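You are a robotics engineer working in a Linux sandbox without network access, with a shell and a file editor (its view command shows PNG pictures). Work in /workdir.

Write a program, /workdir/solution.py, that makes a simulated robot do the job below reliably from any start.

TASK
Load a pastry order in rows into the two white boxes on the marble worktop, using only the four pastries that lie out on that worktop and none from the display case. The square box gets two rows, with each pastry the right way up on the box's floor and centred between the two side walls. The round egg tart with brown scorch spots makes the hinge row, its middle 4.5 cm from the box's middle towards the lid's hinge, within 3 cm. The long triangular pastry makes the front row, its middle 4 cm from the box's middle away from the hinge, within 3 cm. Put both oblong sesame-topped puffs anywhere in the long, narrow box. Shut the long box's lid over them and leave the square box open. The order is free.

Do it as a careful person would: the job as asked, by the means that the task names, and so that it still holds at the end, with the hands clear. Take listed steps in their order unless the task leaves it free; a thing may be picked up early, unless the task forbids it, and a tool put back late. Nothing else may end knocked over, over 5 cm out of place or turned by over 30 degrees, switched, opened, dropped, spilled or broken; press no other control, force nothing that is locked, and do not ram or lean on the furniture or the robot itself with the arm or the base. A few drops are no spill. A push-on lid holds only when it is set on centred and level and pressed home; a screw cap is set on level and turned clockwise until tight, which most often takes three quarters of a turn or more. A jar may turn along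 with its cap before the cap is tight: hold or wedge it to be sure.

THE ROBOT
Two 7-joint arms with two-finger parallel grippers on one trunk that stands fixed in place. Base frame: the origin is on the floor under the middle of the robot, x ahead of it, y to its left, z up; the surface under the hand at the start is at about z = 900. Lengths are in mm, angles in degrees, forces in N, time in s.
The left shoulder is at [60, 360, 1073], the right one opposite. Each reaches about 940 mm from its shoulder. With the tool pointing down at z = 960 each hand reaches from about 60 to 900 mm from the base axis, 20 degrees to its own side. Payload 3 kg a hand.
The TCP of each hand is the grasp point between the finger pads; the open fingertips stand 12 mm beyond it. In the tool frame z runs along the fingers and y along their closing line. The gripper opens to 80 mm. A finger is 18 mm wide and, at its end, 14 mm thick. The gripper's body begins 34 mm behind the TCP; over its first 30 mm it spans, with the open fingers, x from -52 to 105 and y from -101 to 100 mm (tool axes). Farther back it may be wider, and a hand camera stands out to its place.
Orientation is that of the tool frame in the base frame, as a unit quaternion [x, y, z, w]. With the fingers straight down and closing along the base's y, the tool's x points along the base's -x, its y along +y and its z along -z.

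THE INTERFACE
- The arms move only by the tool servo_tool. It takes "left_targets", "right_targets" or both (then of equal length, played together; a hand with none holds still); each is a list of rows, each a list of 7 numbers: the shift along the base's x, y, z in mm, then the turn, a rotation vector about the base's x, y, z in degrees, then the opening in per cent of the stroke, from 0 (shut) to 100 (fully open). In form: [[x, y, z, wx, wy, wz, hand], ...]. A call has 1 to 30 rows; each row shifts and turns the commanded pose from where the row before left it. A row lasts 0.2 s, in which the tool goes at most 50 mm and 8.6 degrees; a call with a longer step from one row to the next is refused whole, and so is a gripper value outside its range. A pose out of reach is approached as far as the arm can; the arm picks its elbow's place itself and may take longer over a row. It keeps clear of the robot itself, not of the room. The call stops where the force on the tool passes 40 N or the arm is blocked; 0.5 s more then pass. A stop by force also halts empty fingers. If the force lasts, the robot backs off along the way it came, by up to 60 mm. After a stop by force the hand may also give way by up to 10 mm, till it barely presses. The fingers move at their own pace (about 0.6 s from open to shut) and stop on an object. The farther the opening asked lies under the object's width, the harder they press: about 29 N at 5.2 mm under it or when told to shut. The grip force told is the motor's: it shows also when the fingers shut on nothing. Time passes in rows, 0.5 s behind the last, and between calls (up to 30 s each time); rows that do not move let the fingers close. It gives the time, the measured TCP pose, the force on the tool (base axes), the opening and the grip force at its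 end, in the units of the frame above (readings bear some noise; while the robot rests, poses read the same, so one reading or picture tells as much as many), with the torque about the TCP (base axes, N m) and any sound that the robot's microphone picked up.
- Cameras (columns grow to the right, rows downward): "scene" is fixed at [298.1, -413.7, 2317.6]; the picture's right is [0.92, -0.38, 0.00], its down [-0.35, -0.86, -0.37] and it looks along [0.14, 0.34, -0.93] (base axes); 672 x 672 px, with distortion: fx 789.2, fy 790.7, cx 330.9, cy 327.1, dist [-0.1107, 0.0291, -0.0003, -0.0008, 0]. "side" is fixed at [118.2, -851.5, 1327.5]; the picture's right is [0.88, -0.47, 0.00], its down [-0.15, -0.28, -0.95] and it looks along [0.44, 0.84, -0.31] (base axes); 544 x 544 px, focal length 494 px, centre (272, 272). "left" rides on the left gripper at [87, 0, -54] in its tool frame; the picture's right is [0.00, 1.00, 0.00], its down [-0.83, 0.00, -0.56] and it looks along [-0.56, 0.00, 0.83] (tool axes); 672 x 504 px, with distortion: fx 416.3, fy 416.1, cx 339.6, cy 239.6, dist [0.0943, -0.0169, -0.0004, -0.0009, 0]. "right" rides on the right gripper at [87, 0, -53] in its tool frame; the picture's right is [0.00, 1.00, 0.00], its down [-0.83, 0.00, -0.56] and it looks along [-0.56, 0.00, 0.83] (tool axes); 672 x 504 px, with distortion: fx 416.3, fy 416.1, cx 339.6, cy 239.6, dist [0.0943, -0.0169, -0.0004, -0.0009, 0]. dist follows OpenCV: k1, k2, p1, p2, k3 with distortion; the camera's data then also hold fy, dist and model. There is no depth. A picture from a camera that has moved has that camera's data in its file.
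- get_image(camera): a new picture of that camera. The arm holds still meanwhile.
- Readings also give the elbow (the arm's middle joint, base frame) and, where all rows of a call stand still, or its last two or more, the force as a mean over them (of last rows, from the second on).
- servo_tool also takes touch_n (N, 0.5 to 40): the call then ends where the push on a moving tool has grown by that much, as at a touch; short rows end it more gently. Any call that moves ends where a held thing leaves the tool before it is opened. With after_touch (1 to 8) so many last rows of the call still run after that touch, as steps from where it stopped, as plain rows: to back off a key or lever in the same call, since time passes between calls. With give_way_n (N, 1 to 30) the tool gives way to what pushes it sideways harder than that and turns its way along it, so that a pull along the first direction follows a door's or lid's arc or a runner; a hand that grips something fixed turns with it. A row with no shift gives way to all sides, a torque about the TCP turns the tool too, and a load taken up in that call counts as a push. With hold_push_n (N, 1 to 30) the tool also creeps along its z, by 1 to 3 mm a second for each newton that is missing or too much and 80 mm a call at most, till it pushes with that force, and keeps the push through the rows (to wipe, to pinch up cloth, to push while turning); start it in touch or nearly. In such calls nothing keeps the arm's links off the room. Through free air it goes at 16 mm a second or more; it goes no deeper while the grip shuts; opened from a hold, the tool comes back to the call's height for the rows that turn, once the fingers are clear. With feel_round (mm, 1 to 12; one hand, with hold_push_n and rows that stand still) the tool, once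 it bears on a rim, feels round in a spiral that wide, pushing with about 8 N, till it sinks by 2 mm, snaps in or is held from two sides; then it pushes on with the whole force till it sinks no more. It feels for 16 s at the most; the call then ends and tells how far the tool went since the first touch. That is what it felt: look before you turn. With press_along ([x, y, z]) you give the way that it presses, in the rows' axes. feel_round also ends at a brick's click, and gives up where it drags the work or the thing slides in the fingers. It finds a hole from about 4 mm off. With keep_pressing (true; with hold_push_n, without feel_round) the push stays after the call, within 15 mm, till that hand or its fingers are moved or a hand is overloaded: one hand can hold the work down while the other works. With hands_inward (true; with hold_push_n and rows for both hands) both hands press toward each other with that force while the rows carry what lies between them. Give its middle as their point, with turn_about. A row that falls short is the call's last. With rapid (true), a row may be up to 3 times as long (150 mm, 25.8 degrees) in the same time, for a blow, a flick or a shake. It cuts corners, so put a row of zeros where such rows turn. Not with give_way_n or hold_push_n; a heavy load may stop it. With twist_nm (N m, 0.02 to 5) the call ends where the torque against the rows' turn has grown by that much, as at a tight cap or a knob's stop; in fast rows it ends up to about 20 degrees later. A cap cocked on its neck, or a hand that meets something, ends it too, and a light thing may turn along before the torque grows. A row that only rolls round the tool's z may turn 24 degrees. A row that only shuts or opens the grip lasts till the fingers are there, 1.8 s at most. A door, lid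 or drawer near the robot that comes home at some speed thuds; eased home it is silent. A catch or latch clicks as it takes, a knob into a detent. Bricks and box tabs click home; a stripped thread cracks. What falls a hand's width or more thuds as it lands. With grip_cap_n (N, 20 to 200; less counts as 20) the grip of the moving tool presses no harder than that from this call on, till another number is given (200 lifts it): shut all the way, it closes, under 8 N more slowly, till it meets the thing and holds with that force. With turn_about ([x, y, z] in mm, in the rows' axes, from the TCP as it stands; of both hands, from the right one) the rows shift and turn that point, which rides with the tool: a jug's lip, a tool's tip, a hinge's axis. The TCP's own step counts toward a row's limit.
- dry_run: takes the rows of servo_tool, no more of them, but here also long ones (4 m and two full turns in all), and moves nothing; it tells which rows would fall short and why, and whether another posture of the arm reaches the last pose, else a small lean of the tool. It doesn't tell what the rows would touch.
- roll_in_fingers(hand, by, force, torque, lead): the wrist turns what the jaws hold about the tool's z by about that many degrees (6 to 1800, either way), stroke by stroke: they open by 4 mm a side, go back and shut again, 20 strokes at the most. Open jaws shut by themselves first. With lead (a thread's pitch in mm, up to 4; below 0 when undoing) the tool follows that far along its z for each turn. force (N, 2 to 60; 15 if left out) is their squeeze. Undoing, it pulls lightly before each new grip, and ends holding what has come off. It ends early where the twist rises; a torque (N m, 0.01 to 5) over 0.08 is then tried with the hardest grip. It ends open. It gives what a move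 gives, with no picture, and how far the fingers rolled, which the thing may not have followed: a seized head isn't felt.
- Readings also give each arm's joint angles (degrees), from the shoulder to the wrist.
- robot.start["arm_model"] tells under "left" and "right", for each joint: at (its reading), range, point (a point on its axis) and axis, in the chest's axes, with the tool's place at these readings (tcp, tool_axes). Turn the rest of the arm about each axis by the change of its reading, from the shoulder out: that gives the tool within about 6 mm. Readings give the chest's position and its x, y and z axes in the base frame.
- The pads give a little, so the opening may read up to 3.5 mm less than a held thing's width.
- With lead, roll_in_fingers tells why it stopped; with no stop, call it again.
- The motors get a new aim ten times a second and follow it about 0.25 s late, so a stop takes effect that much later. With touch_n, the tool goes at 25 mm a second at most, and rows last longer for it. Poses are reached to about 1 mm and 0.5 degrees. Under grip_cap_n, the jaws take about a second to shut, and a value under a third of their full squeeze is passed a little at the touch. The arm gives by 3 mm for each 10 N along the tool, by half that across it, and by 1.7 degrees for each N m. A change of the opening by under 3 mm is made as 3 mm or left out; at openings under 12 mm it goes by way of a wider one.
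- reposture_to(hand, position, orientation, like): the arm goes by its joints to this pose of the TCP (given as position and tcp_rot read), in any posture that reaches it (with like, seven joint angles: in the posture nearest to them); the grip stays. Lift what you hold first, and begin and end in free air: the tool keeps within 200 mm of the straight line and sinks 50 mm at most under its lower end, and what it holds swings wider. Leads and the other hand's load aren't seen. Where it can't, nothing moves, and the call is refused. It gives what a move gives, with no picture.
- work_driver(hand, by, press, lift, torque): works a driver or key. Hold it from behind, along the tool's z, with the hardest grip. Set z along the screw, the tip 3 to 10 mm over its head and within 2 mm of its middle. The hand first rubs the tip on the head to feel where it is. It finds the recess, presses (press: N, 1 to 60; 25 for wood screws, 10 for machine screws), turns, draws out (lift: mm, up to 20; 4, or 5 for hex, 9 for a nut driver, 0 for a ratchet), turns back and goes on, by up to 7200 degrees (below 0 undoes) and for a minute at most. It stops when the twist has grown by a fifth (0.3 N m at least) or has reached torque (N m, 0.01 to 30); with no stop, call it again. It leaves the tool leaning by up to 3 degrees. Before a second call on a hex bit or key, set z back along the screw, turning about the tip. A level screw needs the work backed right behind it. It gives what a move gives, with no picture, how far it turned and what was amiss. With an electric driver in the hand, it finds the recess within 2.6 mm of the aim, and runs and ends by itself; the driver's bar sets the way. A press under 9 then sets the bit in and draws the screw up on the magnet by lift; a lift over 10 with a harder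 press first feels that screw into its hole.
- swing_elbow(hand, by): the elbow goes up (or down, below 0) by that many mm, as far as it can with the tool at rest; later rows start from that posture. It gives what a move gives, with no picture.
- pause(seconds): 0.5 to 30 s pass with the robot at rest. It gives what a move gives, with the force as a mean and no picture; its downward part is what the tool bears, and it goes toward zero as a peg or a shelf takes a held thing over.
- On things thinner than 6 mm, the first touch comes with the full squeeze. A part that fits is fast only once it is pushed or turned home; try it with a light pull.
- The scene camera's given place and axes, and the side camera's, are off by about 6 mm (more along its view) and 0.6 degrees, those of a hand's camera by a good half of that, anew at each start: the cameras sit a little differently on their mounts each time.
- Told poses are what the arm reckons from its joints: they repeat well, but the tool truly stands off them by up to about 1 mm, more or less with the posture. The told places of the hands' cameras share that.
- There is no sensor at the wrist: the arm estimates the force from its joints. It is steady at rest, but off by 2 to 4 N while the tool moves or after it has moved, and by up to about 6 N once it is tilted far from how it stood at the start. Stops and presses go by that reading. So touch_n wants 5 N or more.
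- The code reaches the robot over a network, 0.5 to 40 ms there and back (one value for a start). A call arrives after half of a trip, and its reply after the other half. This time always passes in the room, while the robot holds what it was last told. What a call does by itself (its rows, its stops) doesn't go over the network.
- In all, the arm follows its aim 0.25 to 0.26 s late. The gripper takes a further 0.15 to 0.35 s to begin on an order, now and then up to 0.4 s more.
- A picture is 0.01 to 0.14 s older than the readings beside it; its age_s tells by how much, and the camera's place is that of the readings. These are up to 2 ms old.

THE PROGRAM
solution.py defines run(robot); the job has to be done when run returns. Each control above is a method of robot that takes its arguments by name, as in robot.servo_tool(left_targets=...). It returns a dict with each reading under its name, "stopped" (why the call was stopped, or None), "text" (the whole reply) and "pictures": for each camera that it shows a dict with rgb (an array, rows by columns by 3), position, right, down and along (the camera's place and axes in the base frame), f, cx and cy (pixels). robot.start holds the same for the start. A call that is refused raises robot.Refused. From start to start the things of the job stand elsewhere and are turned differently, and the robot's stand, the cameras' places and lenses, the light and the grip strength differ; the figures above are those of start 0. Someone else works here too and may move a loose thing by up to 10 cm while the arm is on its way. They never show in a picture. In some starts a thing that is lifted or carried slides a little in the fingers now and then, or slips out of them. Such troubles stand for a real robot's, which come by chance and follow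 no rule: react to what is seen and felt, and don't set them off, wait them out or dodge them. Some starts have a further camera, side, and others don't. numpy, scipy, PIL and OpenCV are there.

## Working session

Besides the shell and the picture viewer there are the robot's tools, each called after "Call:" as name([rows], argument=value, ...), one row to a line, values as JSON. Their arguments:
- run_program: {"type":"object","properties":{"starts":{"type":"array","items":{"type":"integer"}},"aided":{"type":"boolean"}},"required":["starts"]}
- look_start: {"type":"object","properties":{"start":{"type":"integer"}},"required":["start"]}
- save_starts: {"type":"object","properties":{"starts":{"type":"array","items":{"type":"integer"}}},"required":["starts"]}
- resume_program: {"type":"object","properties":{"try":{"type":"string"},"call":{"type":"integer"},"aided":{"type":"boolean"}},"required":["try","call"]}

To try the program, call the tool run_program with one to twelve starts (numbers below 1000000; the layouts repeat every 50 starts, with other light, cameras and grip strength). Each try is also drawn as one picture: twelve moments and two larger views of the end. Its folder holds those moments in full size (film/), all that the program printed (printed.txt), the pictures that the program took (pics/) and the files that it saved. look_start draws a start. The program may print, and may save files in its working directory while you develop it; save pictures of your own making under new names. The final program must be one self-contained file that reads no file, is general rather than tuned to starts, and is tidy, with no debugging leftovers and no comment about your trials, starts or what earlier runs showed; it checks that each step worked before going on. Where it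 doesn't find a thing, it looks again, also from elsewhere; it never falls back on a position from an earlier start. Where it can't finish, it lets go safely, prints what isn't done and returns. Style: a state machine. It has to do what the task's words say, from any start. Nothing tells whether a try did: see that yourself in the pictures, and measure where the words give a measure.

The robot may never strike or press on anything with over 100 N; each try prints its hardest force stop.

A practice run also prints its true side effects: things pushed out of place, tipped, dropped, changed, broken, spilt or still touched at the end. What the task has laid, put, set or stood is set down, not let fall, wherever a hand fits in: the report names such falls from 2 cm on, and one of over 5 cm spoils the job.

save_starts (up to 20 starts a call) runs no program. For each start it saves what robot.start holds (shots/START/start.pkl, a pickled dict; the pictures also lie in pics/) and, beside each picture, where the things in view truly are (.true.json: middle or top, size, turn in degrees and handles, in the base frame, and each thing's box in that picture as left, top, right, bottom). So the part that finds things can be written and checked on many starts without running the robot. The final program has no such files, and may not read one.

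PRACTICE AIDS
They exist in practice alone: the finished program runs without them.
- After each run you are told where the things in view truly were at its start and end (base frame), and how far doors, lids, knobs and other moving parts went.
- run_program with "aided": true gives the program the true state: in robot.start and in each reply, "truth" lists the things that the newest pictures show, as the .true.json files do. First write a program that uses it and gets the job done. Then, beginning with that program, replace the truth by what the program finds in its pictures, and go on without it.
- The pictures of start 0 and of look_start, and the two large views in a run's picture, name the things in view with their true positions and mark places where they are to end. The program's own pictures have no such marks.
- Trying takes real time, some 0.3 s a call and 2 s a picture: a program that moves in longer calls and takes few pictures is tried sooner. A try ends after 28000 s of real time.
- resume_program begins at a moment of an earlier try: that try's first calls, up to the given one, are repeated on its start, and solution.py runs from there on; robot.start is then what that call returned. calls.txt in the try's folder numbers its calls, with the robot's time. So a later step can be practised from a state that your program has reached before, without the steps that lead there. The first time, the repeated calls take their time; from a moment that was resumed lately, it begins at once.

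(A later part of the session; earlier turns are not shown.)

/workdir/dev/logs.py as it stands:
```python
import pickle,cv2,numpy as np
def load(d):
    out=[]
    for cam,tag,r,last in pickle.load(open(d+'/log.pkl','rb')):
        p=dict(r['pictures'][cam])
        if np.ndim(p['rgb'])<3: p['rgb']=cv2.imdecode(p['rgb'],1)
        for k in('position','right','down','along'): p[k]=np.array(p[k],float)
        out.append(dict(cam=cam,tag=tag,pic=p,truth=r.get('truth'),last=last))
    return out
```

```bash
cd /workdir && cat src/e_arm.py
```

```text
# ---------------------------------------------------------------- arms

# A pose is (x, y, z, yaw, pitch, roll). With the last three at 0 the fingers point down and the
# camera is on the robot's side; yaw is not wrapped, so it also tells which way the wrist is wound.
OPEN, TOUCH, BRISK, GENTLE = 80.0, 7.0, 90.0, 35.0
CAMERA, GAZE = np.array([87.0, 0.0, -54.0]), np.array([-0.56, 0.0, 0.83])
# Blocks as (x0, x1, y0, y1, z0, z1) in the tool frame, mirrored in y; the fingers' y counts from the pad.
FINGER_BLOCKS = np.array([(-9, 9, 0, 15, -7, 11), (-10, 10, 4, 21, -16, -6), (-10, 10, 10, 26, -36, -15)], float)
HAND_BLOCKS = np.array([(-17, 17, -102, 102, -60, -34), (-23, 23, -102, 102, -108, -55), (-52, 0, -17, 17, -84, -44),
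                        (-44, 44, -30, 30, -160, -108)], float)
HAND_RODS = (((93, 0, -63), (92, 0, -63), 20), ((20, 0, -96), (85, 0, -68), 8), ((0, 0, -140), (0, 0, -260), 46))


def tool_axes(poses):
    poses = np.asarray(poses, float)
    return spin(UP, poses[..., 3]) @ np.diag([-1.0, 1, -1]) @ spin((0, 1, 0), poses[..., 4]) @ spin((1, 0, 0), poses[..., 5])


def shifted(pose, shift):
    return pose + np.r_[shift, 0, 0, 0]


def at_height(pose, z):
    return np.r_[pose[:2], z, pose[3:]]


def between(poses, step, turn):
    """The poses, with more put in so that none is more than a step or a turn from the next."""
    dense = [poses[0]]
    for a, b in zip(poses, poses[1:]):
        count = max(1, math.ceil(max(norm((b - a)[:3]) / step, abs(b - a)[3:].sum() / turn)))
        dense += list(np.linspace(a, b, count + 1)[1:])
    return np.array(dense)


def rod_distance(points, a, b):
    offset, rod = points - a, b - a
    share = np.clip((offset * rod).sum(-1) / (rod * rod).sum(-1), 0, 1)
    return norm(offset - share[..., None] * rod)


def eased(stopped):
    """Whether a move was stopped because the grip eased; only a look tells whether the load has gone."""
    return "left the tool" in (stopped or "")


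class Arm:
    """One arm: its kinematics and bulk, its moves and its camera."""

    def __init__(self, robot, hand):
        self.robot, self.hand, self.side = robot, hand, 1 if hand == "left" else -1
        model, chest = robot.start["arm_model"][hand], np.array(robot.start["chest axes"])
        origin = np.array(robot.start["chest position"])
        self.rest, self.limits = np.array(model["at"]), np.array(model["range"])
        self.pivots, self.axles = np.array(model["point"]) @ chest + origin, np.array(model["axis"]) @ chest
        self.axles /= norm(self.axles)[:, None]
        self.rest_tcp = np.array(model["tcp"]) @ chest + origin
        self.rest_axes = Rotation.from_matrix((np.array(model["tool_axes"]) @ chest).T).as_matrix()
        self.shoulder = self.pivots[0]
        self.rods = HAND_RODS + (((0, 0, -130), (0, 64 * self.side, -130), 32),)
        self.mount = np.zeros((2, 3))
        self.note(robot.start)
        self.aim, self.asked = self.pose, min(self.gap, OPEN)

    def winding(self, pose):
        """By how many half turns the pose has the wrist wound from the middle of its range."""
        return (pose[3] - bearing(pose[:3] - self.shoulder) - self.side * self.limits[6].mean()) / 180

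    def wound(self, pose):
        """The pose with its yaw taken into the range that the wrist can turn through."""
        return pose - np.array([0, 0, 0, 360, 0, 0]) * round(self.winding(pose) / 2)

    def lookout(self, angle, from_behind=False):
        """A pose high over the worktop, so many degrees outward from straight ahead of the shoulder."""
        radius, rise, turn, pitch = (640, 430, 180, 20) if from_behind else (410, 460, 0, 13)
        spot = self.shoulder + radius * heading(self.side * angle)
        return self.wound(np.r_[spot[:2], TABLE + rise, self.side * angle + turn, pitch, 0])

    def chain(self, joints):
        turn, shift = np.tile(np.eye(3), (len(joints), 1, 1)), np.zeros((len(joints), 3))
        pivots, axles = [], []
        for j, (pivot, axle) in enumerate(zip(self.pivots, self.axles)):
            pivots.append(turn @ pivot + shift)
            axles.append(turn @ axle)
            turn = turn @ spin(axle, joints[:, j] - self.rest[j])
            shift = pivots[-1] - turn @ pivot
        return turn @ self.rest_tcp + shift, turn @ self.rest_axes, np.stack(pivots, 1), np.stack(axles, 1)

    def solve(self, poses):
        """Joint angles with the elbow up for each pose, and whether they reach it with room to spare."""
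        out = poses[:, :3] - self.shoulder
        azimuth, goal = np.degrees(np.arctan2(out[:, 1], out[:, 0])), tool_axes(poses)
        joints = np.tile([0.0, 20, 0, 95, 0, 100, 0], (len(poses), 1))
        joints[:, 0], joints[:, 6] = -self.side * azimuth, self.side * (poses[:, 3] - azimuth)
        for _ in range(14):
            tcp, axes, pivots, axles = self.chain(joints)
            error = np.hstack([(poses[:, :3] - tcp) / 300, np.cross(axes, goal, axis=1).sum(2) / 2])
            effect = np.dstack([np.cross(axles, tcp[:, None] - pivots) / 300, axles])
            effect[:, 2] = 0
            step = (effect @ np.linalg.solve(effect.transpose(0, 2, 1) @ effect + 1e-3 * np.eye(6), error[..., None]))[..., 0]
            joints += np.degrees(step / np.maximum(1, abs(step).max(1, keepdims=True) / 0.5))
        spare = np.minimum(joints - self.limits[:, 0], self.limits[:, 1] - joints).min(1)
        return joints, (norm(error) < 0.003) & (spare > 4) & (joints[:, 3] > 40)

    def clearance(self, poses, gap, obstacles, load=None):
        """Least distance of the hand, wrist, forearm and load from the obstacle points, for each pose."""
        joints, reached = self.solve(poses)
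        _, axes, pivots, axles = self.chain(joints)
        blocks = np.vstack([FINGER_BLOCKS + np.array([0, 0, 1, 1, 0, 0]) * gap / 2, HAND_BLOCKS]).astype(np.float32)
        corners = np.array([[(x, side * y, z) for side in (-1, 1) for x, y, z in itertools.product(*block.reshape(3, 2))]
                            for block in blocks])
        room = np.full(len(poses), -99.0)
        for i in np.flatnonzero(reached):
            tcp, up = poses[i, :3], axes[i, 2]
            points = obstacles - tcp
            near = (points[:, 2] > -100) & (norm(points[:, :2]) < 150 + np.maximum(points[:, 2], 0))
            points = (points[near] @ axes[i]).astype(np.float32)
            tips, *others = tcp[2] - TABLE + np.r_[(corners @ up).min(1), np.dot(HAND_RODS[0][0], up) - HAND_RODS[0][2]]
            least = min(4 * tips + 10, *others)  # The fingertips alone may skim the worktop.
            if len(points):
                x, y, z = points[:, :1], abs(points[:, 1:2]), points[:, 2:]
                over = [np.maximum(blocks[:, 2 * k] - v, v - blocks[:, 2 * k + 1]) for k, v in enumerate((x, y, z))]
                deepest = np.maximum.reduce(over).min()
                least = min(least, deepest if deepest < 0 else np.sqrt(sum(np.maximum(o, 0) ** 2 for o in over).min()))
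                wrist, back = (pivots[i, 5] - tcp) @ axes[i], axles[i, 4] @ axes[i]
                back = back * np.sign(axles[i, 4] @ (pivots[i, 3] - pivots[i, 5]))
                aside = self.side * np.cross(wrist, UP) / norm(wrist[:2])
                rods = self.rods + (() if points[:, 2].min() > -110 else (
                    (wrist * UP, wrist, 52), (wrist, wrist + 80 * aside, 59),
                    (wrist + 88 * aside, wrist + 80 * aside + 150 * back, 48),
                    (wrist + 45 * aside + 180 * back, wrist + 300 * back, 62)))
                for a, b, radius in rods:
                    least = min(least, rod_distance(points, np.float32(a), np.float32(b)).min() - radius)
                if load is not None:
                    least = min(least, load.distance(points))
            room[i] = min(least, 30)
        return room

    def note(self, reply):
        self.gap, self.squeeze = reply[self.hand + "_finger_gap"], reply[self.hand + "_grasp_force"]
        self.support = reply[self.hand + "_ft_force"][2]
        self.tcp = np.array(reply[self.hand + "_position"], float)
        self.axes = Rotation.from_quat(reply[self.hand + "_tcp_rot"]).as_matrix()
        yaw, pitch, roll = Rotation.from_matrix(self.axes @ np.diag([-1.0, 1, -1])).as_euler("ZYX", degrees=True)
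        about = bearing(self.tcp - self.shoulder) + self.side * reply[self.hand + "_joint angles"][6]
        self.pose = np.r_[self.tcp, about + wrap(yaw - about), pitch, -roll]

    def servo(self, rows, **options):
        rows = [[*map(float, row), float(self.asked / OPEN * 100)] for row in rows]
        reply = self.robot.servo_tool(**{self.hand + "_targets": rows}, **options)
        self.note(reply)
        return reply["stopped"]

    def follow(self, goal, speed, touch=None):
        """Go straight to a pose. Gives the reason if a force stopped the hand on the way."""
        for _ in range(8):
            poses = between([self.aim, goal], speed * 0.2, min(8.0, speed / 15))
            axes = Rotation.from_matrix(tool_axes(poses))
            rows = np.hstack([np.diff(poses[:, :3], axis=0), (axes[1:] * axes[:-1].inv()).as_rotvec(degrees=True)])
            calls = (self.servo(rows[i:i + 30], **({"touch_n": touch} if touch else {})) for i in range(0, len(rows), 30))
            stopped = next(filter(None, calls), None)
            off = self.pose - goal
            self.aim = self.pose if stopped or norm(off[:3]) > 2 or norm(off[3:]) > 1.5 else goal
            if not eased(stopped):
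                break
        return stopped

    def go(self, goal, speed):
        stopped = self.follow(goal, speed)
        if not stopped and self.aim is not goal:
            stopped = self.follow(goal, speed / 2)
        if stopped or norm(self.pose - goal) > 6:
            raise Trouble(f"the {self.hand} hand did not get there: {stopped or 'out of reach'}")

    def lower(self, goal, speed, touch=TOUCH):
        """Go to a pose, stopping at a touch. Tells whether the hand got there."""
        self.follow(goal, speed, touch)
        return norm(self.tcp - goal[:3]) < 4

    def wedge(self, gap):
        """Rise, set the jaws to a gap and ease them down the pastry's sides. Tells whether they got back down.

        This presses soft food much less than closing the jaws on it does.
        """
        z = self.aim[2]
        self.go(shifted(self.aim, 27 * UP), GENTLE)
        self.jaws(gap)
        self.asked += 1.0  # Too small a change to move the jaws; it keeps them from clamping once they touch.
        free = self.support
        for _ in range(25):
            if self.tcp[2] < z + 0.8 or self.aim[2] < z - 3 or self.support - free > 15:
                break
            self.step_down(min(2.5, self.tcp[2] - z))
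        self.wait(0.5)
        return self.tcp[2] < z + 3.5

    def bear_down(self, force, depth):
        """Go down in tiny steps till the fingertips bear on something with a force. Tells whether they do."""
        readings = []
        for _ in range(round(depth / 0.7)):
            self.step_down(0.7)
            readings.append(self.support)
            if self.support - np.percentile(readings, 40) > force:
                self.wait(0.6)
                if self.support - np.percentile(readings, 40) > force:
                    return True
        return False

    def step_down(self, step):
        stopped = self.servo([(0, 0, -step, 0, 0, 0)])
        self.aim = self.pose if stopped else shifted(self.aim, -step * UP)

    def swing(self, *poses):
        """Go through poses in free air by the joints, which keeps the elbow up."""
        for pose, joints in zip(poses, self.solve(np.array(poses))[0]):
            for _ in range(4):
                reply = self.robot.reposture_to(hand=self.hand, position=pose[:3].tolist(), like=joints.tolist(),
                                                orientation=Rotation.from_matrix(tool_axes(pose)).as_quat().tolist())
                self.note(reply)
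                if not eased(reply["stopped"]):
                    break
            self.aim = self.pose
            if norm(self.pose - pose) > 15:
                raise Trouble(f"the {self.hand} arm was held up")
        self.wait(0.6)
        self.aim = self.pose

    def glide(self, goal, obstacles, load=None):
        """Swing along the straight line to a pose. The joints move in arcs, so the pieces are short where room is scarce."""
        poses = between([self.aim, goal], 150, 90)
        for _ in range(3):
            joints, middles = self.solve(poses)[0], (poses[1:] + poses[:-1]) / 2
            tcp, axes, _, _ = self.chain((joints[1:] + joints[:-1]) / 2)
            stray = norm(tcp - middles[:, :3]) + 100 * norm(axes - tool_axes(middles)).max(1)
            room = [self.clearance(np.linspace(a, b, 7), self.gap, obstacles, load).min() for a, b in zip(poses, poses[1:])]
            split = np.flatnonzero(stray > np.maximum(room, 5) / 4)
            poses = np.insert(poses, split + 1, middles[split], axis=0)
        self.swing(*poses[1:])

    def jaws(self, gap):
        if gap != self.asked:
            self.asked = gap
            self.servo([np.zeros(6)])
            self.wait(1.0)

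    def wait(self, seconds):
        self.note(self.robot.pause(seconds=seconds))

    def pinch(self):
        """The force between the jaws, as a mean of the noisy readings."""
        total = self.squeeze
        for _ in range(4):
            self.wait(0.5)
            total += self.squeeze
        return total / 5

    def holds(self):
        return self.squeeze > 0.9 or self.pinch() > 0.33

    def look(self):
        picture = self.robot.get_image(camera=self.hand)["pictures"][self.hand]
        return View(picture, self.tcp, self.axes, self.gap, self.mount)

    def pan(self, poses):
        """Views from poses high over the worktop; the hand then goes back to rest."""
        views = []
        for pose in poses:
            self.swing(pose)
            views.append(self.look())
        self.swing(self.lookout(45))
        return views
```

```bash
cd /workdir && cat src/f_plan.py
```

```text
# ---------------------------------------------------------------- the worktop

class Load:
    """A pastry in the hand: its pose in the tool frame, and the pattern that it showed when gripped."""

    BLURS, DOUBT = (9.0, 2.5), 5.0

    def __init__(self, shape, foot, yaw, view):
        self.shape = shape
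        self.origin, self.axes = (foot - view.tcp) @ view.axes, view.axes.T @ spin(UP, yaw)
        self.seat, self.level, self.recognised = self.origin, self.axes[:, 2], True
        pixels = np.argwhere(cv2.erode(view.free, disc(12))[::8, ::8])[:, ::-1] * 8
        points = (view.eye - foot + view.rays(pixels)[:, None] * np.arange(25, 170)[:, None]) @ spin(UP, yaw)
        distances = np.maximum(shape.distance(points), 0)
        near = (distances.min(1) < 8) & (sample(cv2.dilate(view.baked, disc(14)), pixels) > 0)
        if near.sum() < 50:
            raise Trouble(f"the {shape.name} does not show between the fingers")
        self.points = points[near, distances[near].argmin(1)]
        self.pattern = {blur: sample(view.detail(blur), pixels[near]) for blur in self.BLURS}

    @property
    def steady(self):
        """Whether the pastry has neither tilted nor sunk much since it was gripped."""
        return self.level @ self.axes[:, 2] > math.cos(math.radians(14)) and (self.seat - self.origin) @ self.level < 9

    def distance(self, points):
        """Least distance from points in the tool frame; a pastry that looks different may have swung down."""
        least = self.shape.distance((points - self.origin) @ self.axes).min()
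        if not self.recognised:
            least = min(least, rod_distance(points, np.zeros(3), self.level * (8 - self.shape.size[0] / 2)).min() - 28)
        return least - self.DOUBT

    def track(self, view, top):
        """Follow the pastry's slide and tilt between the fingers. Tells whether it is still seen there."""
        details = {blur: view.detail(blur) for blur in self.BLURS}
        shown = np.flatnonzero(~top.hides((self.points @ self.axes.T + self.origin) @ view.axes.T + view.tcp - 4 * UP, view.eye))

        def moved(changes):
            turns = spin((0, 1, 0), changes[:, 3]) @ spin(UP, changes[:, 4])
            return changes[:, :3] + turns @ self.origin, turns @ self.axes

        def rate(changes, blur, chosen=shown):
            origins, axes = moved(changes)
            pixels = view.pixel((self.points[chosen] @ axes.transpose(0, 2, 1) + origins[:, None]) @ view.axes.T + view.tcp)
            seen, pattern = sample(details[blur], pixels), self.pattern[blur][chosen]
            return seen @ pattern / (norm(seen) * norm(pattern) + 1e-6) - abs(changes).sum(1) / 400

        coarse, fine = self.BLURS
        seeds = np.array(list(itertools.product(range(-16, 17, 2), (-2, 0, 2), range(0, 13, 2), range(-24, 25, 4), (0,))), float)
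        seed = best_of(lambda c: rate(c, coarse, shown[::1 + len(shown) // 300]), seeds)
        rough, likeness = climb(lambda c: rate(c, coarse), seed, [1, 1, 1, 2, 2], 2)
        exact, rating = max((climb(lambda c: rate(c, fine), start, [0.4, 0.4, 0.4, 0.8, 0.8], 2) for start in (rough, 0 * rough)),
                            key=lambda fit: fit[1])
        self.recognised = rating > 0.4 or likeness > 0.75
        if self.recognised:
            (self.origin,), (self.axes,) = moved((exact if rating > 0.4 else rough)[None])
        return self.recognised

    def pose_for(self, place, floor, like):
        """The hand's pose, leaning like the given one, that sets the pastry down at a place."""
        pose = like.copy()
        if self.shape is not TART:
            pose[3] += wrap(place[2] - bearing(tool_axes(pose) @ self.axes[:, 0]), 180)
        middle = self.shape.size[2] / 2 * UP
        pose[:3] = np.r_[place[:2], floor + 1] + middle - tool_axes(pose) @ (self.origin + self.axes @ middle)
        pose[2] = max(pose[2], like[2])
        return pose


def lattice(start, goal, pitch, spread):
    """Poses all round two given ones, turned like them or in between; with a spread, also beyond them and upright."""
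    turns = list(between([start, goal], np.inf, pitch / 1.5)[:, 3:])
    if spread:
        turns += [turn * [1, 0, 0] for turn in turns] + [end[3:] + [side * spread, 0, 0] for end in (start, goal) for side in (-1, 1)]
    spots = [level_grid(np.minimum(start, goal) - 220, np.maximum(start, goal) + 250, pitch, z) for z in (105, 200, 270, 355)]
    exits = [shifted(end, far * way) for end in (start, goal) for far in (30, 70, 120, 180)
             for way in (UP, *(heading(end[3] + turn) for turn in range(0, 360, 45)))]
    return np.array(exits + [(*spot, *turn) for spot in np.reshape(spots, (-1, 3)) for turn in turns])


class Worktop:
    """What is known to be where, and the ways for a hand to move among it."""

    def __init__(self):
        self.square, self.long = Box("square box", 180, 180, 50, 115), Box("long box", 190, 100, 52, 98)
        self.boxes = (self.square, self.long)
        self.pastries = []
        self.clutter = np.zeros((0, 3))
        self.feet = np.zeros((0, 3))
        self.ahead = 0.0

    def find_wall(self, views):
        """Direction and distance of the wall, from the dark joint along its foot."""
        grid = level_grid(self.feet.min(0) - 100, self.feet.max(0) + 450, 4, 0)
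        dark, looks = np.zeros((2, *grid.shape[:2]))
        for view in views:
            seen = view.shows(view.free, grid)
            dark += seen * np.tanh(sample(cv2.morphologyEx(view.shade, cv2.MORPH_BLACKHAT, disc(5)), view.pixel(grid)) / 0.3)
            looks += seen
        lines = []
        for ahead in bearing(self.feet.min(0) + self.feet.max(0)) + np.arange(-40, 40, 0.4):
            front = (self.feet @ heading(ahead)).min()
            steps = np.maximum((grid @ heading(ahead) - front - 400) // 4, 0).astype(int).ravel()
            profile = np.bincount(steps, dark.ravel()) / (np.bincount(steps, looks.ravel()) + 300)
            contrast = profile[5:-4] - np.maximum(profile[1:-8], profile[9:])
            lines.append((contrast.max(), ahead, front + 422 + 4 * contrast.argmax()))
        return max(lines)[1:]

    def chart(self, views):
        """Note where there surely is worktop, what else stands on it, and the wall behind."""
        frames = [placed(box.wire(box.lid, 10)[0], box.place) for box in self.boxes]
        things = np.vstack([p.skin for p in self.pastries] + frames)
        self.feet = np.vstack([self.feet, things[things[:, 2] < TABLE + 5]])
        self.ahead, wall = self.find_wall(views)
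        wall = max(wall - 15, (things @ heading(self.ahead)).max() + 60)
        found = [placed(np.array([(wall, y, z) for y in range(-800, 800, 30) for z in range(0, 400, 30)]), (0, 0, self.ahead))]
        low, high = self.feet.min(0) - 300, self.feet.max(0) + 300
        found += [self.carve(views, [view.dark | view.baked for view in views], level_grid(low, high, 6, z), 3) for z in (30, 55, 80)]
        found += [self.carve(views, [view.red for view in views], level_grid(low, high, 6, z), 0) for z in (12, 26)]
        found = np.vstack(found)
        self.clutter = found[(KDTree(things).query(found)[0] > 15) & ~np.any([box.covers(found, 5) for box in self.boxes], axis=0)
                             & (found @ heading(self.ahead) > (self.feet @ heading(self.ahead)).min() - 40)]

    def carve(self, views, masks, grid, least):
        """The outline of the points that nearly all views show within their masks, less the known pastries."""
        points = grid.reshape(-1, 3)
        looks, hits = np.zeros((2, len(points)))
        for view, mask in zip(views, masks):
            mask = cv2.dilate(mask, disc(2))
            for pastry in self.pastries:
                cv2.fillConvexPoly(mask, cv2.convexHull(np.int32(view.pixel(pastry.skin).clip(-2000, 2000))), 0)
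            seen = view.shows(view.free, points) & ~self.square.hides(points, view.eye) & ~self.long.hides(points, view.eye)
            looks += seen
            hits += seen & view.shows(mask, points)
        solid = cv2.morphologyEx(np.uint8(hits > 0.74 * looks).reshape(grid.shape[:2]), cv2.MORPH_OPEN, disc(least))
        return grid[solid > cv2.erode(solid, disc(1))]

    def move_box(self, box, place):
        """Take a box to stand at another place, and with it what lies inside."""
        for pastry in self.pastries:
            if box.covers(pastry.foot, -15):
                spot = placed(box.local(pastry.foot)[None], place)[0]
                pastry.expect(np.r_[spot[:2], pastry.place[2] + wrap(place[2] - box.place[2])])
        box.place = place

    def others(self, box):
        return [other for other in self.boxes if other is not box]

    def hides(self, points, eye):
        """Which of the points of one thing the boxes or the clutter hide from the eye."""
        near = self.clutter[rod_distance(self.clutter, points.mean(0), eye) < 100]
        return np.any([*(box.hides(points, eye) for box in self.boxes), *(rod_distance(near[:, None], points, eye) < 11)], axis=0)

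    def supports(self, places, margin):
        """Whether places lie on the worktop by a margin: near where things were seen, and not in front of them all."""
        feet, spots = (points[..., :2] @ spin(UP, self.ahead)[:2, :2] for points in (self.feet, places))
        return np.minimum(spots - feet.min(0) + [0, 130], feet.max(0) - spots + [90, 130]).min(-1) > margin

    def obstacles(self, without=None):
        """Points of all that a hand must keep off, but for one pastry or for one box's lid."""
        parts = [self.clutter] + [p.skin for p in self.pastries if p is not without]
        return np.vstack(parts + [box.skin(box.panels(box.lid)[:4 if box is without else 6]) for box in self.boxes])

    def route(self, arm, start, goal, obstacles, load=None):
        """Poses that lead from start to goal in straight lines; a load stays low and over the worktop."""
        ends = np.array([start, goal])
        own = np.maximum(arm.clearance(ends, arm.gap, obstacles, load), -8)

        def clear(poses):
            needed = (own - 2 + norm(poses[:, None, :3] - ends[:, :3]) / 12).min(1)
            return arm.clearance(poses, arm.gap, obstacles, load) >= np.minimum(needed, 16)

        def cheapest(poses, reach, toll):
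            poses = np.vstack([ends, poses])
            tree = KDTree(poses * [1, 1, 1, 1.5, 1.5, 1.5])
            legs = tree.sparse_distance_matrix(tree, reach, output_type="coo_matrix")
            risks = self.risk(poses[:, :3]) if load else np.ones(len(poses))
            legs.data = (legs.data + toll) * (risks[legs.row] + risks[legs.col])
            return poses[cheapest_path(legs.tocsr(), lambda a, b: clear(between(poses[[a, b]], 18, 8)[1:]).all())]

        path = cheapest(np.zeros((0, 6)), np.inf, 1)
        for pitch, spread in ((90, 0), (55, 0), (55, 40))[bool(load):]:
            if len(path) == 0:
                poses = lattice(start, goal, pitch, spread)
                path = cheapest(poses[clear(poses)], 2 * pitch + 5, 5)
        if len(path) == 0:
            raise Trouble(f"no free way for the {arm.hand} hand")
        return cheapest(path[1:-1], np.inf, 60)

    def risk(self, points):
        """How bad it would be to lose a pastry at each of the points."""
        return (points[:, 2] - TABLE) / 200 + 3 * ~self.supports(points, 0) + sum(0.3 * box.covers(points, 30) for box in self.boxes)

    def viewpoint(self, arms, points, distances, views, lowest):
        """The arm and pose that best show the points, from another side than the given views do."""
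        middle, obstacles, options = points.mean(0), self.obstacles(), []
        for arm in arms:
            poses = np.array([(0, 0, 0, yaw, pitch, 0) for yaw in range(0, 360, 30) for pitch in (-15, 5, 25)], float)
            poses = np.array([arm.wound(shifted(pose, middle - tool_axes(pose) @ (CAMERA + GAZE * distance)))
                              for pose in poses for distance in distances])
            for pose in poses[(arm.clearance(poses, OPEN, obstacles) > 25) & (poses[:, 2] > lowest)]:
                axes = tool_axes(pose)
                eye = pose[:3] + axes @ CAMERA
                fresh = min([norm(axes @ GAZE - view.frame[2]) for view in views] + [0.6])
                effort = norm(pose - arm.aim) / 4000 + norm(eye - middle) / 1000
                options.append((fresh - self.hides(points, eye).mean() - effort, arm, pose))
        if not options:
            raise Trouble("no place to look from")
        return max(options, key=lambda option: option[0])[1:]


# ---------------------------------------------------------------- plans

class Means(Enum):
    LIFT = auto()
    PUSH = auto()
    DRAG = auto()


@dataclass(frozen=True)
class Grip:
    """Where the fingers go in a pastry's frame, their openings, and the heights, turns and leans that will do."""
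    means: Means
    x: float
    y: float
    heights: tuple
    wide: float
    release: float
    snug: float = 0
    holding: float = 0
    turns: tuple = (0, 180)
    rolls: tuple = (0,)

    @cached_property
    def holds(self):
        """(cost, (pitch, roll)), the surest hold first."""
        return sorted((abs(pitch) / 6 + abs(roll), (pitch, roll)) for pitch in PITCHES for roll in self.rolls)

    def pose(self, place, z, turn, hold):
        return np.r_[placed(np.array([[self.x, self.y, 0]]), place)[0, :2], z, place[2] + turn, hold]

    def run_up(self, place):
        """How the fingers travel before a push meets the pastry."""
        return 6.0 * heading(place[2] + self.turns[0]) * (self.means is Means.PUSH)


def pushing(shape, way, gap=34):
    """The grip in which the sides of both fingers touch a pastry to push it that way."""
    faces = np.array([(9, side * (gap / 2 + y), 0) for side in (-1, 1) for y in (0, 12)]) @ spin(UP, -way)
    back = next(d for d in range(120, 0, -1) if shape.beyond((faces - d * heading(way))[:, :2]).min() < 0)
    return Grip(Means.PUSH, *(-back * heading(way))[:2], (22, 27), gap, gap, turns=(way, way + 180))


PITCHES = (0, -5, -9, -13, -18, -25, -33, 8, 16, 25, 33, 42, 52)
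ROLLS, ALL_ROUND = (0, -5, 5, -10, 10), tuple(range(0, 360, 15))
LIFTS = {SESAME: Grip(Means.LIFT, 0, 0, (20, 23), wide=52, release=52, snug=47, holding=41.6, rolls=ROLLS),
         TART: Grip(Means.LIFT, 0, 0, (21, 24), wide=80, release=77, snug=73, holding=65.3, turns=ALL_ROUND),
         TRIANGLE: Grip(Means.LIFT, -6, 0, (14, 16), wide=80, release=77, snug=75, holding=64.8, turns=(3.5, 183.5), rolls=ROLLS[:3])}
PUSHES = {SESAME: [pushing(SESAME, way) for way in (90, -90)] + [pushing(SESAME, way, 20) for way in (0, 180)],
          TART: [pushing(TART, way) for way in range(0, 360, 45)],
          TRIANGLE: [pushing(TRIANGLE, way) for way in (90, -90)]}
DRAGS = {SESAME: Grip(Means.DRAG, 0, 0, (44,), wide=20, release=20, turns=ALL_ROUND),
         TART: Grip(Means.DRAG, 0, 0, (40,), wide=24, release=24, turns=ALL_ROUND),
         TRIANGLE: Grip(Means.DRAG, 0, -8, (44,), wide=16, release=16, turns=ALL_ROUND)}


def way_out(pose, boxed=False):
    """The poses by which a hand rises from a pastry; it looks from the last of them."""
    return np.array([pose, shifted(pose, 30 * UP), shifted(pose, 30 * UP + (55 * UP if boxed else -40 * tool_axes(pose)[:, 2]))])


def tightness(room):
    return np.where(room < 0.5, np.inf, np.maximum(9 - room, 0) ** 2 / 8)


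@dataclass
class Stand:
    """A hand's pose at a pastry that lies at a place."""
    cost: float
    arm: Arm
    hold: tuple
    pose: np.ndarray
    place: np.ndarray


@dataclass
class Move:
    """A pastry's move, into its box (boxed) or to another place; the cost includes the moves that must follow."""
    cost: float
    pastry: Pastry
    grip: Grip
    pick: Stand
    put: Stand
    boxed: bool

    def place_under(self, pose):
        """The place over which the pastry is while the hand has this pose."""
        return self.pick.place + (pose - self.pick.pose)[[0, 1, 3]]


class Planner:
    """Finds the next move for one pastry."""

    def __init__(self, top, arms, pastry):
        self.top, self.arms, self.pastry, self.shape = top, arms, pastry, pastry.shape
        self.grip, self.obstacles = LIFTS[pastry.shape], top.obstacles(pastry)

    @cached_property
    def targets(self):
        """Free places in its box at which the pastry may be set down, each with a cost."""
        if self.shape is SESAME:
            box, options = self.top.long, [(side * x, 0, 90, abs(x - 37) / 4) for side in (-1, 1) for x in (37, 40, 33)]
        elif self.shape is TART:
            box, options = self.top.square, [(x, y, 90, abs(x) / 2 + (45 - y) / 3) for x in (0, -8, 8) for y in (45, 40, 35)]
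        else:
            box, options = self.top.square, [(0, -21, turn, 0) for turn in (0, 180)]
        places = [(np.r_[box.at(x, y)[:2], box.place[2] + turn], cost) for x, y, turn, cost in options]
        return [(place, cost) for place, cost in places if self.elbow_room(place) > 0]

    def stand(self, arm, grip, hold, places, gap, boxed=False, near=None):
        """The cheapest way to stand at any of the places with this hold, or None."""
        turns = [turn for turn in grip.turns if not boxed or abs(wrap(turn, 180)) < 20]
        heights = grip.heights[0] + np.arange(0, 10, 3) if boxed else grip.heights
        options = [(cost + (z - heights[0]) / 2, arm.wound(grip.pose(place, floor_at(place, self.top.boxes) + z, turn, hold)), place)
                   for (place, cost), turn, z in itertools.product(places, turns, heights)]
        if near is not None:
            options = [min(options, key=lambda option: norm(option[1] - near))]
        costs, poses, places = map(np.array, zip(*options))
        if norm(poses[:, :2] - arm.shoulder[:2]).min() > 880:
            return None
        room = arm.clearance(poses, gap, self.obstacles)
        costs = costs + np.array([arm.winding(pose) for pose in poses]) ** 4 + (30 - room) / 40
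        costs += sum(abs(poses[:, 3] - failed.pose[3]) < 40 for failed in self.pastry.failures if failed.arm is arm and not boxed)
        best, limit = None, np.inf
        for i in np.argsort(costs + tightness(room)):
            if costs[i] + tightness(room[i]) >= limit:
                break
            way = way_out(poses[i], boxed)
            cost = costs[i] + tightness(arm.clearance(between(way, 14, 10), gap, self.obstacles).min())
            if cost < limit and not boxed:
                cost += self.blindness(way[0 if grip.means is Means.LIFT else 1], places[i])
            if cost < limit:
                best, limit = Stand(cost, arm, hold, poses[i], places[i]), cost
        return best

    def blindness(self, pose, place):
        """The cost of the boxes hiding the pastry's near half from the hand's camera."""
        skin, eye = placed(self.shape.skin, place), pose[:3] + tool_axes(pose) @ CAMERA
        hidden = self.top.hides(skin[np.argsort(norm(skin - eye))[:len(skin) // 2]], eye).mean()
        return 20 * hidden ** 2 if hidden < 0.5 else np.inf

    def pick(self, arm, grip, hold, near=None):
        place = self.pastry.place - grip.run_up(self.pastry.place)
        return self.stand(arm, grip, hold, [(place, 0)], grip.wide, near=near)

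    def put(self, arm, hold):
        return self.stand(arm, self.grip, hold, self.targets, self.grip.release, boxed=True)

    def cheapest(self, grip, stand, spread):
        """What stand(arm, hold) gives for the holds that cost at most a spread more than each arm's best."""
        found = []
        for arm in self.arms:
            limit = np.inf
            for cost, hold in grip.holds:
                cost += 2 * sum(failed.arm is arm and failed.hold == hold for failed in self.pastry.failures)
                if cost < limit and (option := stand(arm, hold)):
                    option.cost += cost
                    limit = min(limit, option.cost + spread)
                    found.append(option)
        return sorted(found, key=lambda option: option.cost)

    @cached_property
    def puts(self):
        return self.cheapest(self.grip, self.put, 4) if self.targets else []

    def direct(self):
        """The move that brings the pastry into its box in one go, or None."""
        best, limit = None, np.inf
        for put in self.puts:
            if put.cost < limit and (pick := self.pick(put.arm, self.grip, put.hold)) and pick.cost + put.cost < limit:
                limit = pick.cost + put.cost
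                best = Move(limit, self.pastry, self.grip, pick, put, True)
        return best

    def slide(self, grip, pick, place, margin):
        """The move that slides the pastry straight to a place, or None if something is in the way."""
        turn = pick.pose[3] - pick.place[2]
        start, end = (grip.pose(p, pick.pose[2], turn, pick.hold) for p in (self.pastry.place, place))
        room = pick.arm.clearance(between([start, *way_out(end)], 12, 6), grip.release, self.obstacles).min()
        gaps = [self.elbow_room(p) for p in np.linspace(self.pastry.place, place, 12)]
        if room > 0.5 and min(gaps) > min(gaps[0] - 1, margin):
            put = Stand(tightness(room) + 3 * (grip.means is Means.DRAG), pick.arm, pick.hold, end, place)
            return Move(pick.cost + put.cost, self.pastry, grip, pick, put, False)
        return None

    def elbow_room(self, place):
        low = self.obstacles[self.obstacles[:, 2] < TABLE + 40]
        return self.shape.beyond(((low - np.r_[place[:2], 0]) @ spin(UP, place[2]))[:, :2]).min()

    def landing(self, move, load):
        """The poses that take the carried pastry down to the nearest roomy spot; none if there is no such spot."""
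        arm, options = move.pick.arm, []
        for far, way in [(0, 0), *itertools.product((30, 60, 90, 130), range(0, 360, 30))]:
            over = shifted(arm.aim, far * heading(way))
            place = move.place_under(over)
            room, floor = self.elbow_room(place), floor_at(place, self.top.boxes)
            if room > 7 and self.top.supports(place, 20):
                down = at_height(over, move.pick.pose[2] + floor - floor_at(move.pick.place, self.top.boxes))
                cost = far + 3 * max(25 - room, 0) + 15 * (floor - TABLE)
                options += [(cost, [shifted(arm.aim, 40 * UP), shifted(over, 40 * UP), down]),
                            (cost + 60, [over, down])] if far else [(cost, [down])]
        for _, poses in sorted(options, key=lambda option: option[0]):
            if arm.clearance(between([arm.aim, *poses], 14, 10)[1:], self.grip.release, self.obstacles, load).min() > 0.5:
                return poses
        return []

    def nudge(self, spot):
        """The move that pushes the pastry, which lies in its box, up to a spot; or None."""
        place = self.pastry.place
        grip = max(PUSHES[self.shape], key=lambda g: g.run_up(place) @ (spot - self.pastry.foot))
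        picks = self.cheapest(grip, lambda arm, hold: self.pick(arm, grip, hold), 1)
        goal = np.r_[spot[:2], place[2] + wrap(self.top.square.place[2] - place[2], 180) * (self.shape is TRIANGLE)]
        return next(filter(None, (self.slide(grip, pick, goal, -3) for pick in picks)), None)

    def staging(self):
        """A move to a place on the worktop from where the pastry can go into its box, or None."""
        start = self.pastry.place
        puts = [put for arm in self.arms for put in [p for p in self.puts if p.arm is arm][:4]]
        grips = [self.grip, *PUSHES[self.shape], DRAGS[self.shape]]
        picks = [(grip, pick) for grip in grips
                 for pick in self.cheapest(grip, lambda arm, hold, g=grip: self.pick(arm, g, hold), 1)[:3]]
        steps = [(far / 40 + abs(turn) / 20, far * heading(start[2] + way) + turn * UP)
                 for far in (25, 45, 70, 100, 130, 170, 220, 280) for way in range(0, 360, 15)
                 for turn in ((0,) if self.shape is TART else (0, -20, 20, -45, 45, 90))]
        best, limit = None, np.inf
        for cost, step in sorted(steps, key=lambda s: s[0]) if puts and picks else ():
            place = start + step
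            if cost + min(p.cost for p in puts) + min(p.cost for _, p in picks) >= limit:
                break
            if not self.top.supports(place, 20) or self.elbow_room(place) < 12:
                continue
            onward = [(put, self.stand(put.arm, self.grip, put.hold, [(place, 0)], self.grip.wide + 10)) for put in puts]
            cost += min((put.cost + 3 * pick.cost for put, pick in onward if pick), default=np.inf)
            for grip, pick in picks:
                if cost + pick.cost >= limit:
                    continue
                if grip.means is Means.LIFT:
                    put = self.stand(pick.arm, grip, pick.hold, [(place, 0)], grip.release)
                    move = put and Move(pick.cost + put.cost, self.pastry, grip, pick, put, False)
                else:
                    ahead = grip.means is Means.DRAG or abs(wrap(bearing(step) - bearing(grip.run_up(start)))) < 16
                    move = ahead and step[2] == 0 and self.slide(grip, pick, place, 4)
                if move and cost + move.cost < limit:
                    move.cost += cost
                    best, limit = move, move.cost
        return best
```

Call:
save_starts(starts=[40,41,42,43,44,45,46,47,48,49])

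```text
shots/40: start.pkl, pics/000_scene.true.json, pics/000_right.true.json, pics/000_left.true.json, pics/000_side.true.json
shots/41: start.pkl, pics/000_scene.true.json, pics/000_right.true.json, pics/000_left.true.json, pics/000_side.true.json
shots/42: start.pkl, pics/000_scene.true.json, pics/000_right.true.json, pics/000_left.true.json, pics/000_side.true.json
shots/43: start.pkl, pics/000_scene.true.json, pics/000_right.true.json, pics/000_left.true.json, pics/000_side.true.json
shots/44: start.pkl, pics/000_scene.true.json, pics/000_right.true.json, pics/000_left.true.json, pics/000_side.true.json
shots/45: start.pkl, pics/000_scene.true.json, pics/000_right.true.json, pics/000_left.true.json, pics/000_side.true.json
shots/46: start.pkl, pics/000_scene.true.json, pics/000_right.true.json, pics/000_left.true.json, pics/000_side.true.json
shots/47: start.pkl, pics/000_scene.true.json, pics/000_right.true.json, pics/000_left.true.json, pics/000_side.true.json
shots/48: start.pkl, pics/000_scene.true.json, pics/000_right.true.json, pics/000_left.true.json, pics/000_side.true.json
shots/49: start.pkl, pics/000_scene.true.json, pics/000_right.true.json, pics/000_left.true.json, pics/000_side.true.json
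```

Call:
look_start(start=45)

```text
time_s: 0.0
left_position: [573.9, 270.0, 1221.9]
left_tcp_rot: [0.0, 1.0, 0.0, 0.0]
left_ft_force: [0.0, 0.0, 0.0]
left_ft_torque: [0.0, 0.0, 0.0]
left_finger_gap: 79.9
left_grasp_force: 0.0
left_joint angles: [4.3, -7.2, 5.2, 104.7, 0.6, 82.5, 9.4]
left_elbow: [101.1, 349.1, 1397.0]
right_position: [594.0, -252.8, 1272.1]
right_tcp_rot: [0.0, 1.0, 0.0, 0.0]
right_ft_force: [0.0, 0.0, 0.0]
right_ft_torque: [0.0, 0.0, 0.0]
right_finger_gap: 79.9
right_grasp_force: 0.1
right_joint angles: [5.6, -1.6, 5.6, 90.8, 0.2, 90.8, 11.2]
right_elbow: [132.0, -345.0, 1391.0]
chest position: [0.1, 0.2, 1073.0]
chest axes: [[1.0, 0.0002, 0.0], [-0.0002, 1.0, 0.0], [0.0, 0.0, 1.0]]
pictures: runs/072_start45/pics/000_scene.png, runs/072_start45/pics/000_right.png, runs/072_start45/pics/000_left.png, runs/072_start45/pics/000_side.png
```

Call:
look_start(start=49)

```text
time_s: 0.0
left_position: [614.7, 256.5, 1176.2]
left_tcp_rot: [0.0, 1.0, 0.0, 0.0]
left_ft_force: [0.0, 0.0, 0.0]
left_ft_torque: [0.0, 0.0, 0.0]
left_finger_gap: 80.0
left_grasp_force: 0.0
left_joint angles: [7.6, 0.2, 3.0, 102.7, 0.0, 77.1, 10.6]
left_elbow: [142.0, 345.0, 1389.1]
right_position: [537.2, -162.9, 1211.3]
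right_tcp_rot: [0.0, 1.0, 0.0, 0.0]
right_ft_force: [0.0, 0.0, 0.0]
right_ft_torque: [0.0, 0.0, 0.0]
right_finger_gap: 80.0
right_grasp_force: 0.0
right_joint angles: [17.0, -8.3, 5.1, 107.4, 0.7, 80.9, 21.8]
right_elbow: [91.9, -343.1, 1398.1]
chest position: [-0.1, 0.0, 1072.9]
chest axes: [[1.0, 0.0, 0.0], [0.0, 1.0, 0.0], [0.0, 0.0, 1.0]]
pictures: runs/073_start49/pics/000_scene.png, runs/073_start49/pics/000_right.png, runs/073_start49/pics/000_left.png, runs/073_start49/pics/000_side.png
```

```bash
cd /workdir && cat dev/plans.py dev/env.py dev/layouts.py dev/mk; ls dev
```

```text
exec(open('dev/env.py').read())
def desc(w,t):
    ob=w.obstacles(t.pastry);r=[t.pick.arm.clearance(q.pose[None],g,ob)[0] for q,g in((t.pick,t.grip.wide),(t.put,t.grip.release))]
    k='' if t.boxed else ' '+t.grip.means.name
    if k: k+=str(round(norm((t.put.place-t.pastry.place)[:2])))
    return f"{t.pastry.shape.name[:3]}{k} {t.pick.arm.hand[0]}{t.pick.hold[0]}{'/%d'%t.pick.hold[1] if t.pick.hold[1] else ''} c{t.cost:.0f}"+(f"({r[0]:.0f},{r[1]:.0f})" if t.cost>14 else '')
def simulate(s,w):
    o=[];t0=time.time();job=Job(Fake(s));job.top=w
    for a in job.arms: a.aim=a.lookout(45)
    def go(arm,goal,gap,tag,load=None,without=None,park=True):
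        for a in job.arms:
            if park and a is not arm and norm(a.aim-a.lookout(45))>20: go(a,a.lookout(45),a.gap,'park',park=False)
        arm.gap=gap;t=time.time()
        try:
            R=w.route(arm,arm.aim,goal,w.obstacles(without),load)
            if load and (R[:,2].max()>1030 or len(R)>4 or not all(w.supports(p,-20) for p in R[1:-1])): o.append(f'[{tag} n{len(R)} z{R[:,2].max():.0f} sup{all(w.supports(p,-20) for p in R[1:-1]):d}]')
        except Trouble: o.append(f'NOWAY {tag}')
        if time.time()-t>8: o.append(f'slow {tag} {time.time()-t:.0f}')
        arm.aim=goal
    def look(points,d):
        arm,pose=w.viewpoint(job.arms,points,d,[],TABLE);go(arm,pose,arm.gap,'look')
    try:
      for _ in range(14):
        st=job.choose();job.visits[st]+=1
        if st is State.SHUT:
            arm,P=plan_shutting(w,job.arms);go(arm,P[0],80,'shut');w.long.lid=0;arm.aim=shifted(P[-1],50*UP)
        elif st is State.MAKE_ROOM:
            o.append('ROOM');arm,P=plan_drawing(w,job.arms);go(arm,P[0],80,'room');w.move_box(w.square,w.square.forward(DRAW));arm.aim=shifted(P[-1],50*UP)
        elif st is State.APPROACH:
            m=job.move;arm=m.pick.arm;n=m.pastry.shape.name[:3]
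            if m.cost>14 or not m.boxed and not job.inside(m.pastry): o.append(desc(w,m))
            go(arm,way_out(m.pick.pose)[2],80,'to '+n)
            if m.grip.means is Means.LIFT:
                L=Load.__new__(Load);L.shape=m.pastry.shape;L.recognised=True;A=tool_axes(m.pick.pose);L.origin=(m.pastry.foot-m.pick.pose[:3])@A;L.axes=A.T@spin(UP,m.pastry.place[2])
                go(arm,way_out(m.put.pose,m.boxed)[2],m.grip.holding,'carry '+n,L,m.pastry)
            m.pastry.place=m.put.place;arm.aim=way_out(m.put.pose,job.inside(m.pastry))[2];arm.gap=m.grip.release;look(m.pastry.skin,(200,260))
        else: break
    except Trouble as e: o.append(f'TROUBLE {e}')
    return ' | '.join(o)+f" {[p.shape.name for p in w.pastries if not job.packed(p)] or ''} {round(time.time()-t0)}"
if __name__=='__main__':
  for s in map(int,sys.argv[1:]): print(s,simulate(s,world(s)[0]),flush=True)
import sys,glob,time;sys.path.insert(0,'/workdir/dev')
for f in sorted(glob.glob('/workdir/src/*.py')): exec(compile(open(f).read(),f,'exec'))
from logs import load;from layouts import start,truth;from mont import mont
np.set_printoptions(precision=2,suppress=True,linewidth=170)
cv2.setNumThreads(1)
def mkview(l,mount):
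    h=l['cam'];la=l['last']
    v=View(l['pic'],np.array(la[h+'_position']),Rotation.from_quat(la[h+'_tcp_rot']).as_matrix(),la[h+'_finger_gap'],mount);v.tag=l['tag'];v.hand=h;v.truth=l['truth'];return v
def views(d,cal=True):
    M={h:np.zeros(3) for h in HANDS}
    V=[mkview(l,M[l['cam']]) for l in load(d) if l['cam'] in HANDS]
    for h in HANDS:
        W=[v for v in V if v.hand==h and v.gap>78][:3]
        if W and cal: M[h][:]=calibrate(W)[0]
    return V
def tplace(s,name): return [np.array(t['centre'][:2]+[t['yaw']]) for t in truth(s) if t['name']==name]
DIRS={int(d.split('start')[1]):d for d in sorted(glob.glob('/workdir/data/01[23]*'))}
def show(v,gamma=0.8): return np.ascontiguousarray((255*(v.rgb[:,:,::-1]/255)**gamma).astype(np.uint8))
NAMES={SESAME:'sesame pork puff',TART:'portuguese egg tart',TRIANGLE:'curry puff'}
class Fake:
    def __init__(s,n): s.start=start(n)
def world(s):
    w=Worktop();w.square.place=tplace(s,'four-tart box')[0];w.long.place=tplace(s,'long puff box')[0]
    w.pastries=[Pastry(k,p) for k,n in NAMES.items() for p in tplace(s,n)]
    a=wrap(tplace(s,'curry puff')[0][2]+90,180);w.find_wall=lambda v:(a,(w.feet@heading(a)).min()+520);w.chart([])
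    for p in tplace(s,'tongs'): w.clutter=np.vstack([w.clutter,placed(np.array([(x,y,z) for x in range(-135,136,10) for y in(-22,0,22) for z in(15,30)],float),p)])
    r=Fake(s);return w,[Arm(r,h) for h in HANDS]
import pickle
def runviews(d):
    """views of a run with the dev wrapper, by call number"""
    d=d if '/' in d else '/workdir/runs/'+d
    L=pickle.load(open(d+'/views.pkl','rb'));F=sorted((f for f in glob.glob(d+'/pics/*.png') if '/000_' not in f),key=lambda f:int(f.split('/')[-1].split('_')[0]))
    out={}
    if len(F)!=len(L): print('pics',len(F),'views',len(L))
    for l,f in zip(L,F):
        out[l['n']]=Lazy(l,f)
    return out
class Lazy:
    def __init__(s,l,f): s.l=l;s.f=f;s.tag=l['tag'];s.truth=l['truth'];s.tcp=l['tcp'];s.n=l['n']
    def __call__(s):
        l=s.l;v=View(dict(l['pic'],rgb=np.ascontiguousarray(cv2.imread(s.f)[:,:,::-1])),l['tcp'],l['axes'],l['gap'],l['mount'] if l['mount'].ndim>1 else np.array([l['mount'],0*UP]));v.truth=l['truth'];v.tag=l['tag'];v.hand=l['hand'];v.n=l['n'];return v
def overlay(v):
    im=show(v);cv2.drawContours(im,outlines(v.baked),-1,(0,255,0),1);cv2.drawContours(im,cv2.findContours(v.free,cv2.RETR_LIST,1)[0],-1,(255,0,0),1);return im
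import json,glob,os,pickle,numpy as np,cv2
def truth(s):
    seen={}
    for f in sorted(glob.glob(f'/workdir/shots/{s}/pics/*.true.json')):
        for t in json.load(open(f))['things']:
            if 'top' in t: continue
            seen[(t['name'],tuple(t['centre']))]=t
    return [seen[k] for k in sorted(seen)]
def start(s): return pickle.load(open(f'/workdir/shots/{s}/start.pkl','rb'))
def draw(s,sc=0.26):
    im=np.full((int(1000*sc),int(1800*sc),3),255,np.uint8)
    P=lambda x,y:(int((950-y)*sc),int((950-x)*sc))
    def rect(c,sz,yaw,col):
        a=np.radians(yaw);u=np.array([np.cos(a),np.sin(a)]);v=np.array([-u[1],u[0]])
        pts=[P(*(np.array(c[:2])+i*u*sz[0]/2+j*v*sz[1]/2)) for i,j in((1,1),(1,-1),(-1,-1),(-1,1))]
        cv2.polylines(im,[np.array(pts)],True,col,1,cv2.LINE_AA)
        return u,v
    for t in truth(s):
        n=t['name']
        if 'moves' in t: continue
        if n=='portuguese egg tart': cv2.circle(im,P(*t['centre'][:2]),int(36*sc),(0,160,255),-1);continue
        col={'curry puff':(0,0,255),'sesame pork puff':(0,150,0)}.get(n,(0,0,0))
        u,v=rect(t['centre'],t['size'],t['yaw'],col)
        if n=='four-tart box': rect(np.array(t['centre'][:2])+v*(90+38),(180,76),t['yaw'],(255,0,0))
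        if n=='long puff box': rect(np.array(t['centre'][:2])+v*(50+7),(190,14),t['yaw'],(255,0,0))
    for y in(360,-360):
        cv2.circle(im,P(60,y),4,(0,0,0),-1);cv2.circle(im,P(60,y),int(790*sc),(200,200,200),1)
    st=start(s)
    cv2.putText(im,f"{s} {'S' if 'side' in st['pictures'] else ''}",(5,25),0,0.7,(0,0,0),2)
    cv2.rectangle(im,(0,0),(im.shape[1]-1,im.shape[0]-1),(0,0,0))
    return im
if __name__=='__main__':
    import sys;sys.path.insert(0,'dev');from mont import mont
    mont([draw(s) for s in range(20,40)],'dev/m1.png',4)
    mont([draw(s) for s in range(0,20)],'dev/m2.png',4)
    for s in range(40):
        T=truth(s)
        print(s,sorted(set((t['name'][:9],tuple(t['size'])) for t in T if 'size' in t and t['name'] not in('tongs',))) if s in(20,30,39) else '',[t['now'] for t in T if 'now' in t],len([t for t in T if 'puff'==t['name'][-4:] or t['name'][-4:]=='tart']),set(t['foot_top_z'][0] for t in T if 'size' in t),set(t['name'] for t in T)-{'tongs','curry puff','four-tart box','four-tart box lid','long puff box','long puff box lid','portuguese egg tart','sesame pork puff'})
#!/bin/sh
# usage: dev/mk ["python overrides"]  -> solution.py with dev wrapper ; dev/mk final -> clean
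cd /workdir
if [ "$1" = final ]; then cat src/*.py > solution.py; else cat src/*.py dev/wrap.py > solution.py; printf 'QUICK=USE_TRUTH=False\nEXTRA_LOOKS=()\n%s\n' "$1" >> solution.py; fi
python dev/lint.py; cd /tmp && python -c "exec(open('/workdir/solution.py').read())" && echo built
cam.py
env.py
g1.py
g2.py
g3.py
g4.py
g5.py
g6.py
kin.py
layouts.py
lg
lint.py
list.py
logs.py
m1.png
m2.png
mk
mkroutes.py
mktracks.py
mont.py
ortho.py
pad.py
plans.py
quiet.py
rep.py
rq.py
see.py
sub.py
t_align.py
t_chart.py
t_confirm.py
t_crash.py
t_crash2.py
t_fallen.py
t_lid.py
t_route.py
t_search.py
t_side.py
t_sight.py
t_track.py
t_track2.py
t_up.py
tilts.py
topview.py
tune.py
tune2.py
wrap.py
x1.py
x10.py
x2.py
x3.py
x4.py
x5.py
x6.py
x7.py
x8.py
x9.py
xf.py
xg.py
xlib.py
xr.py
xs
```

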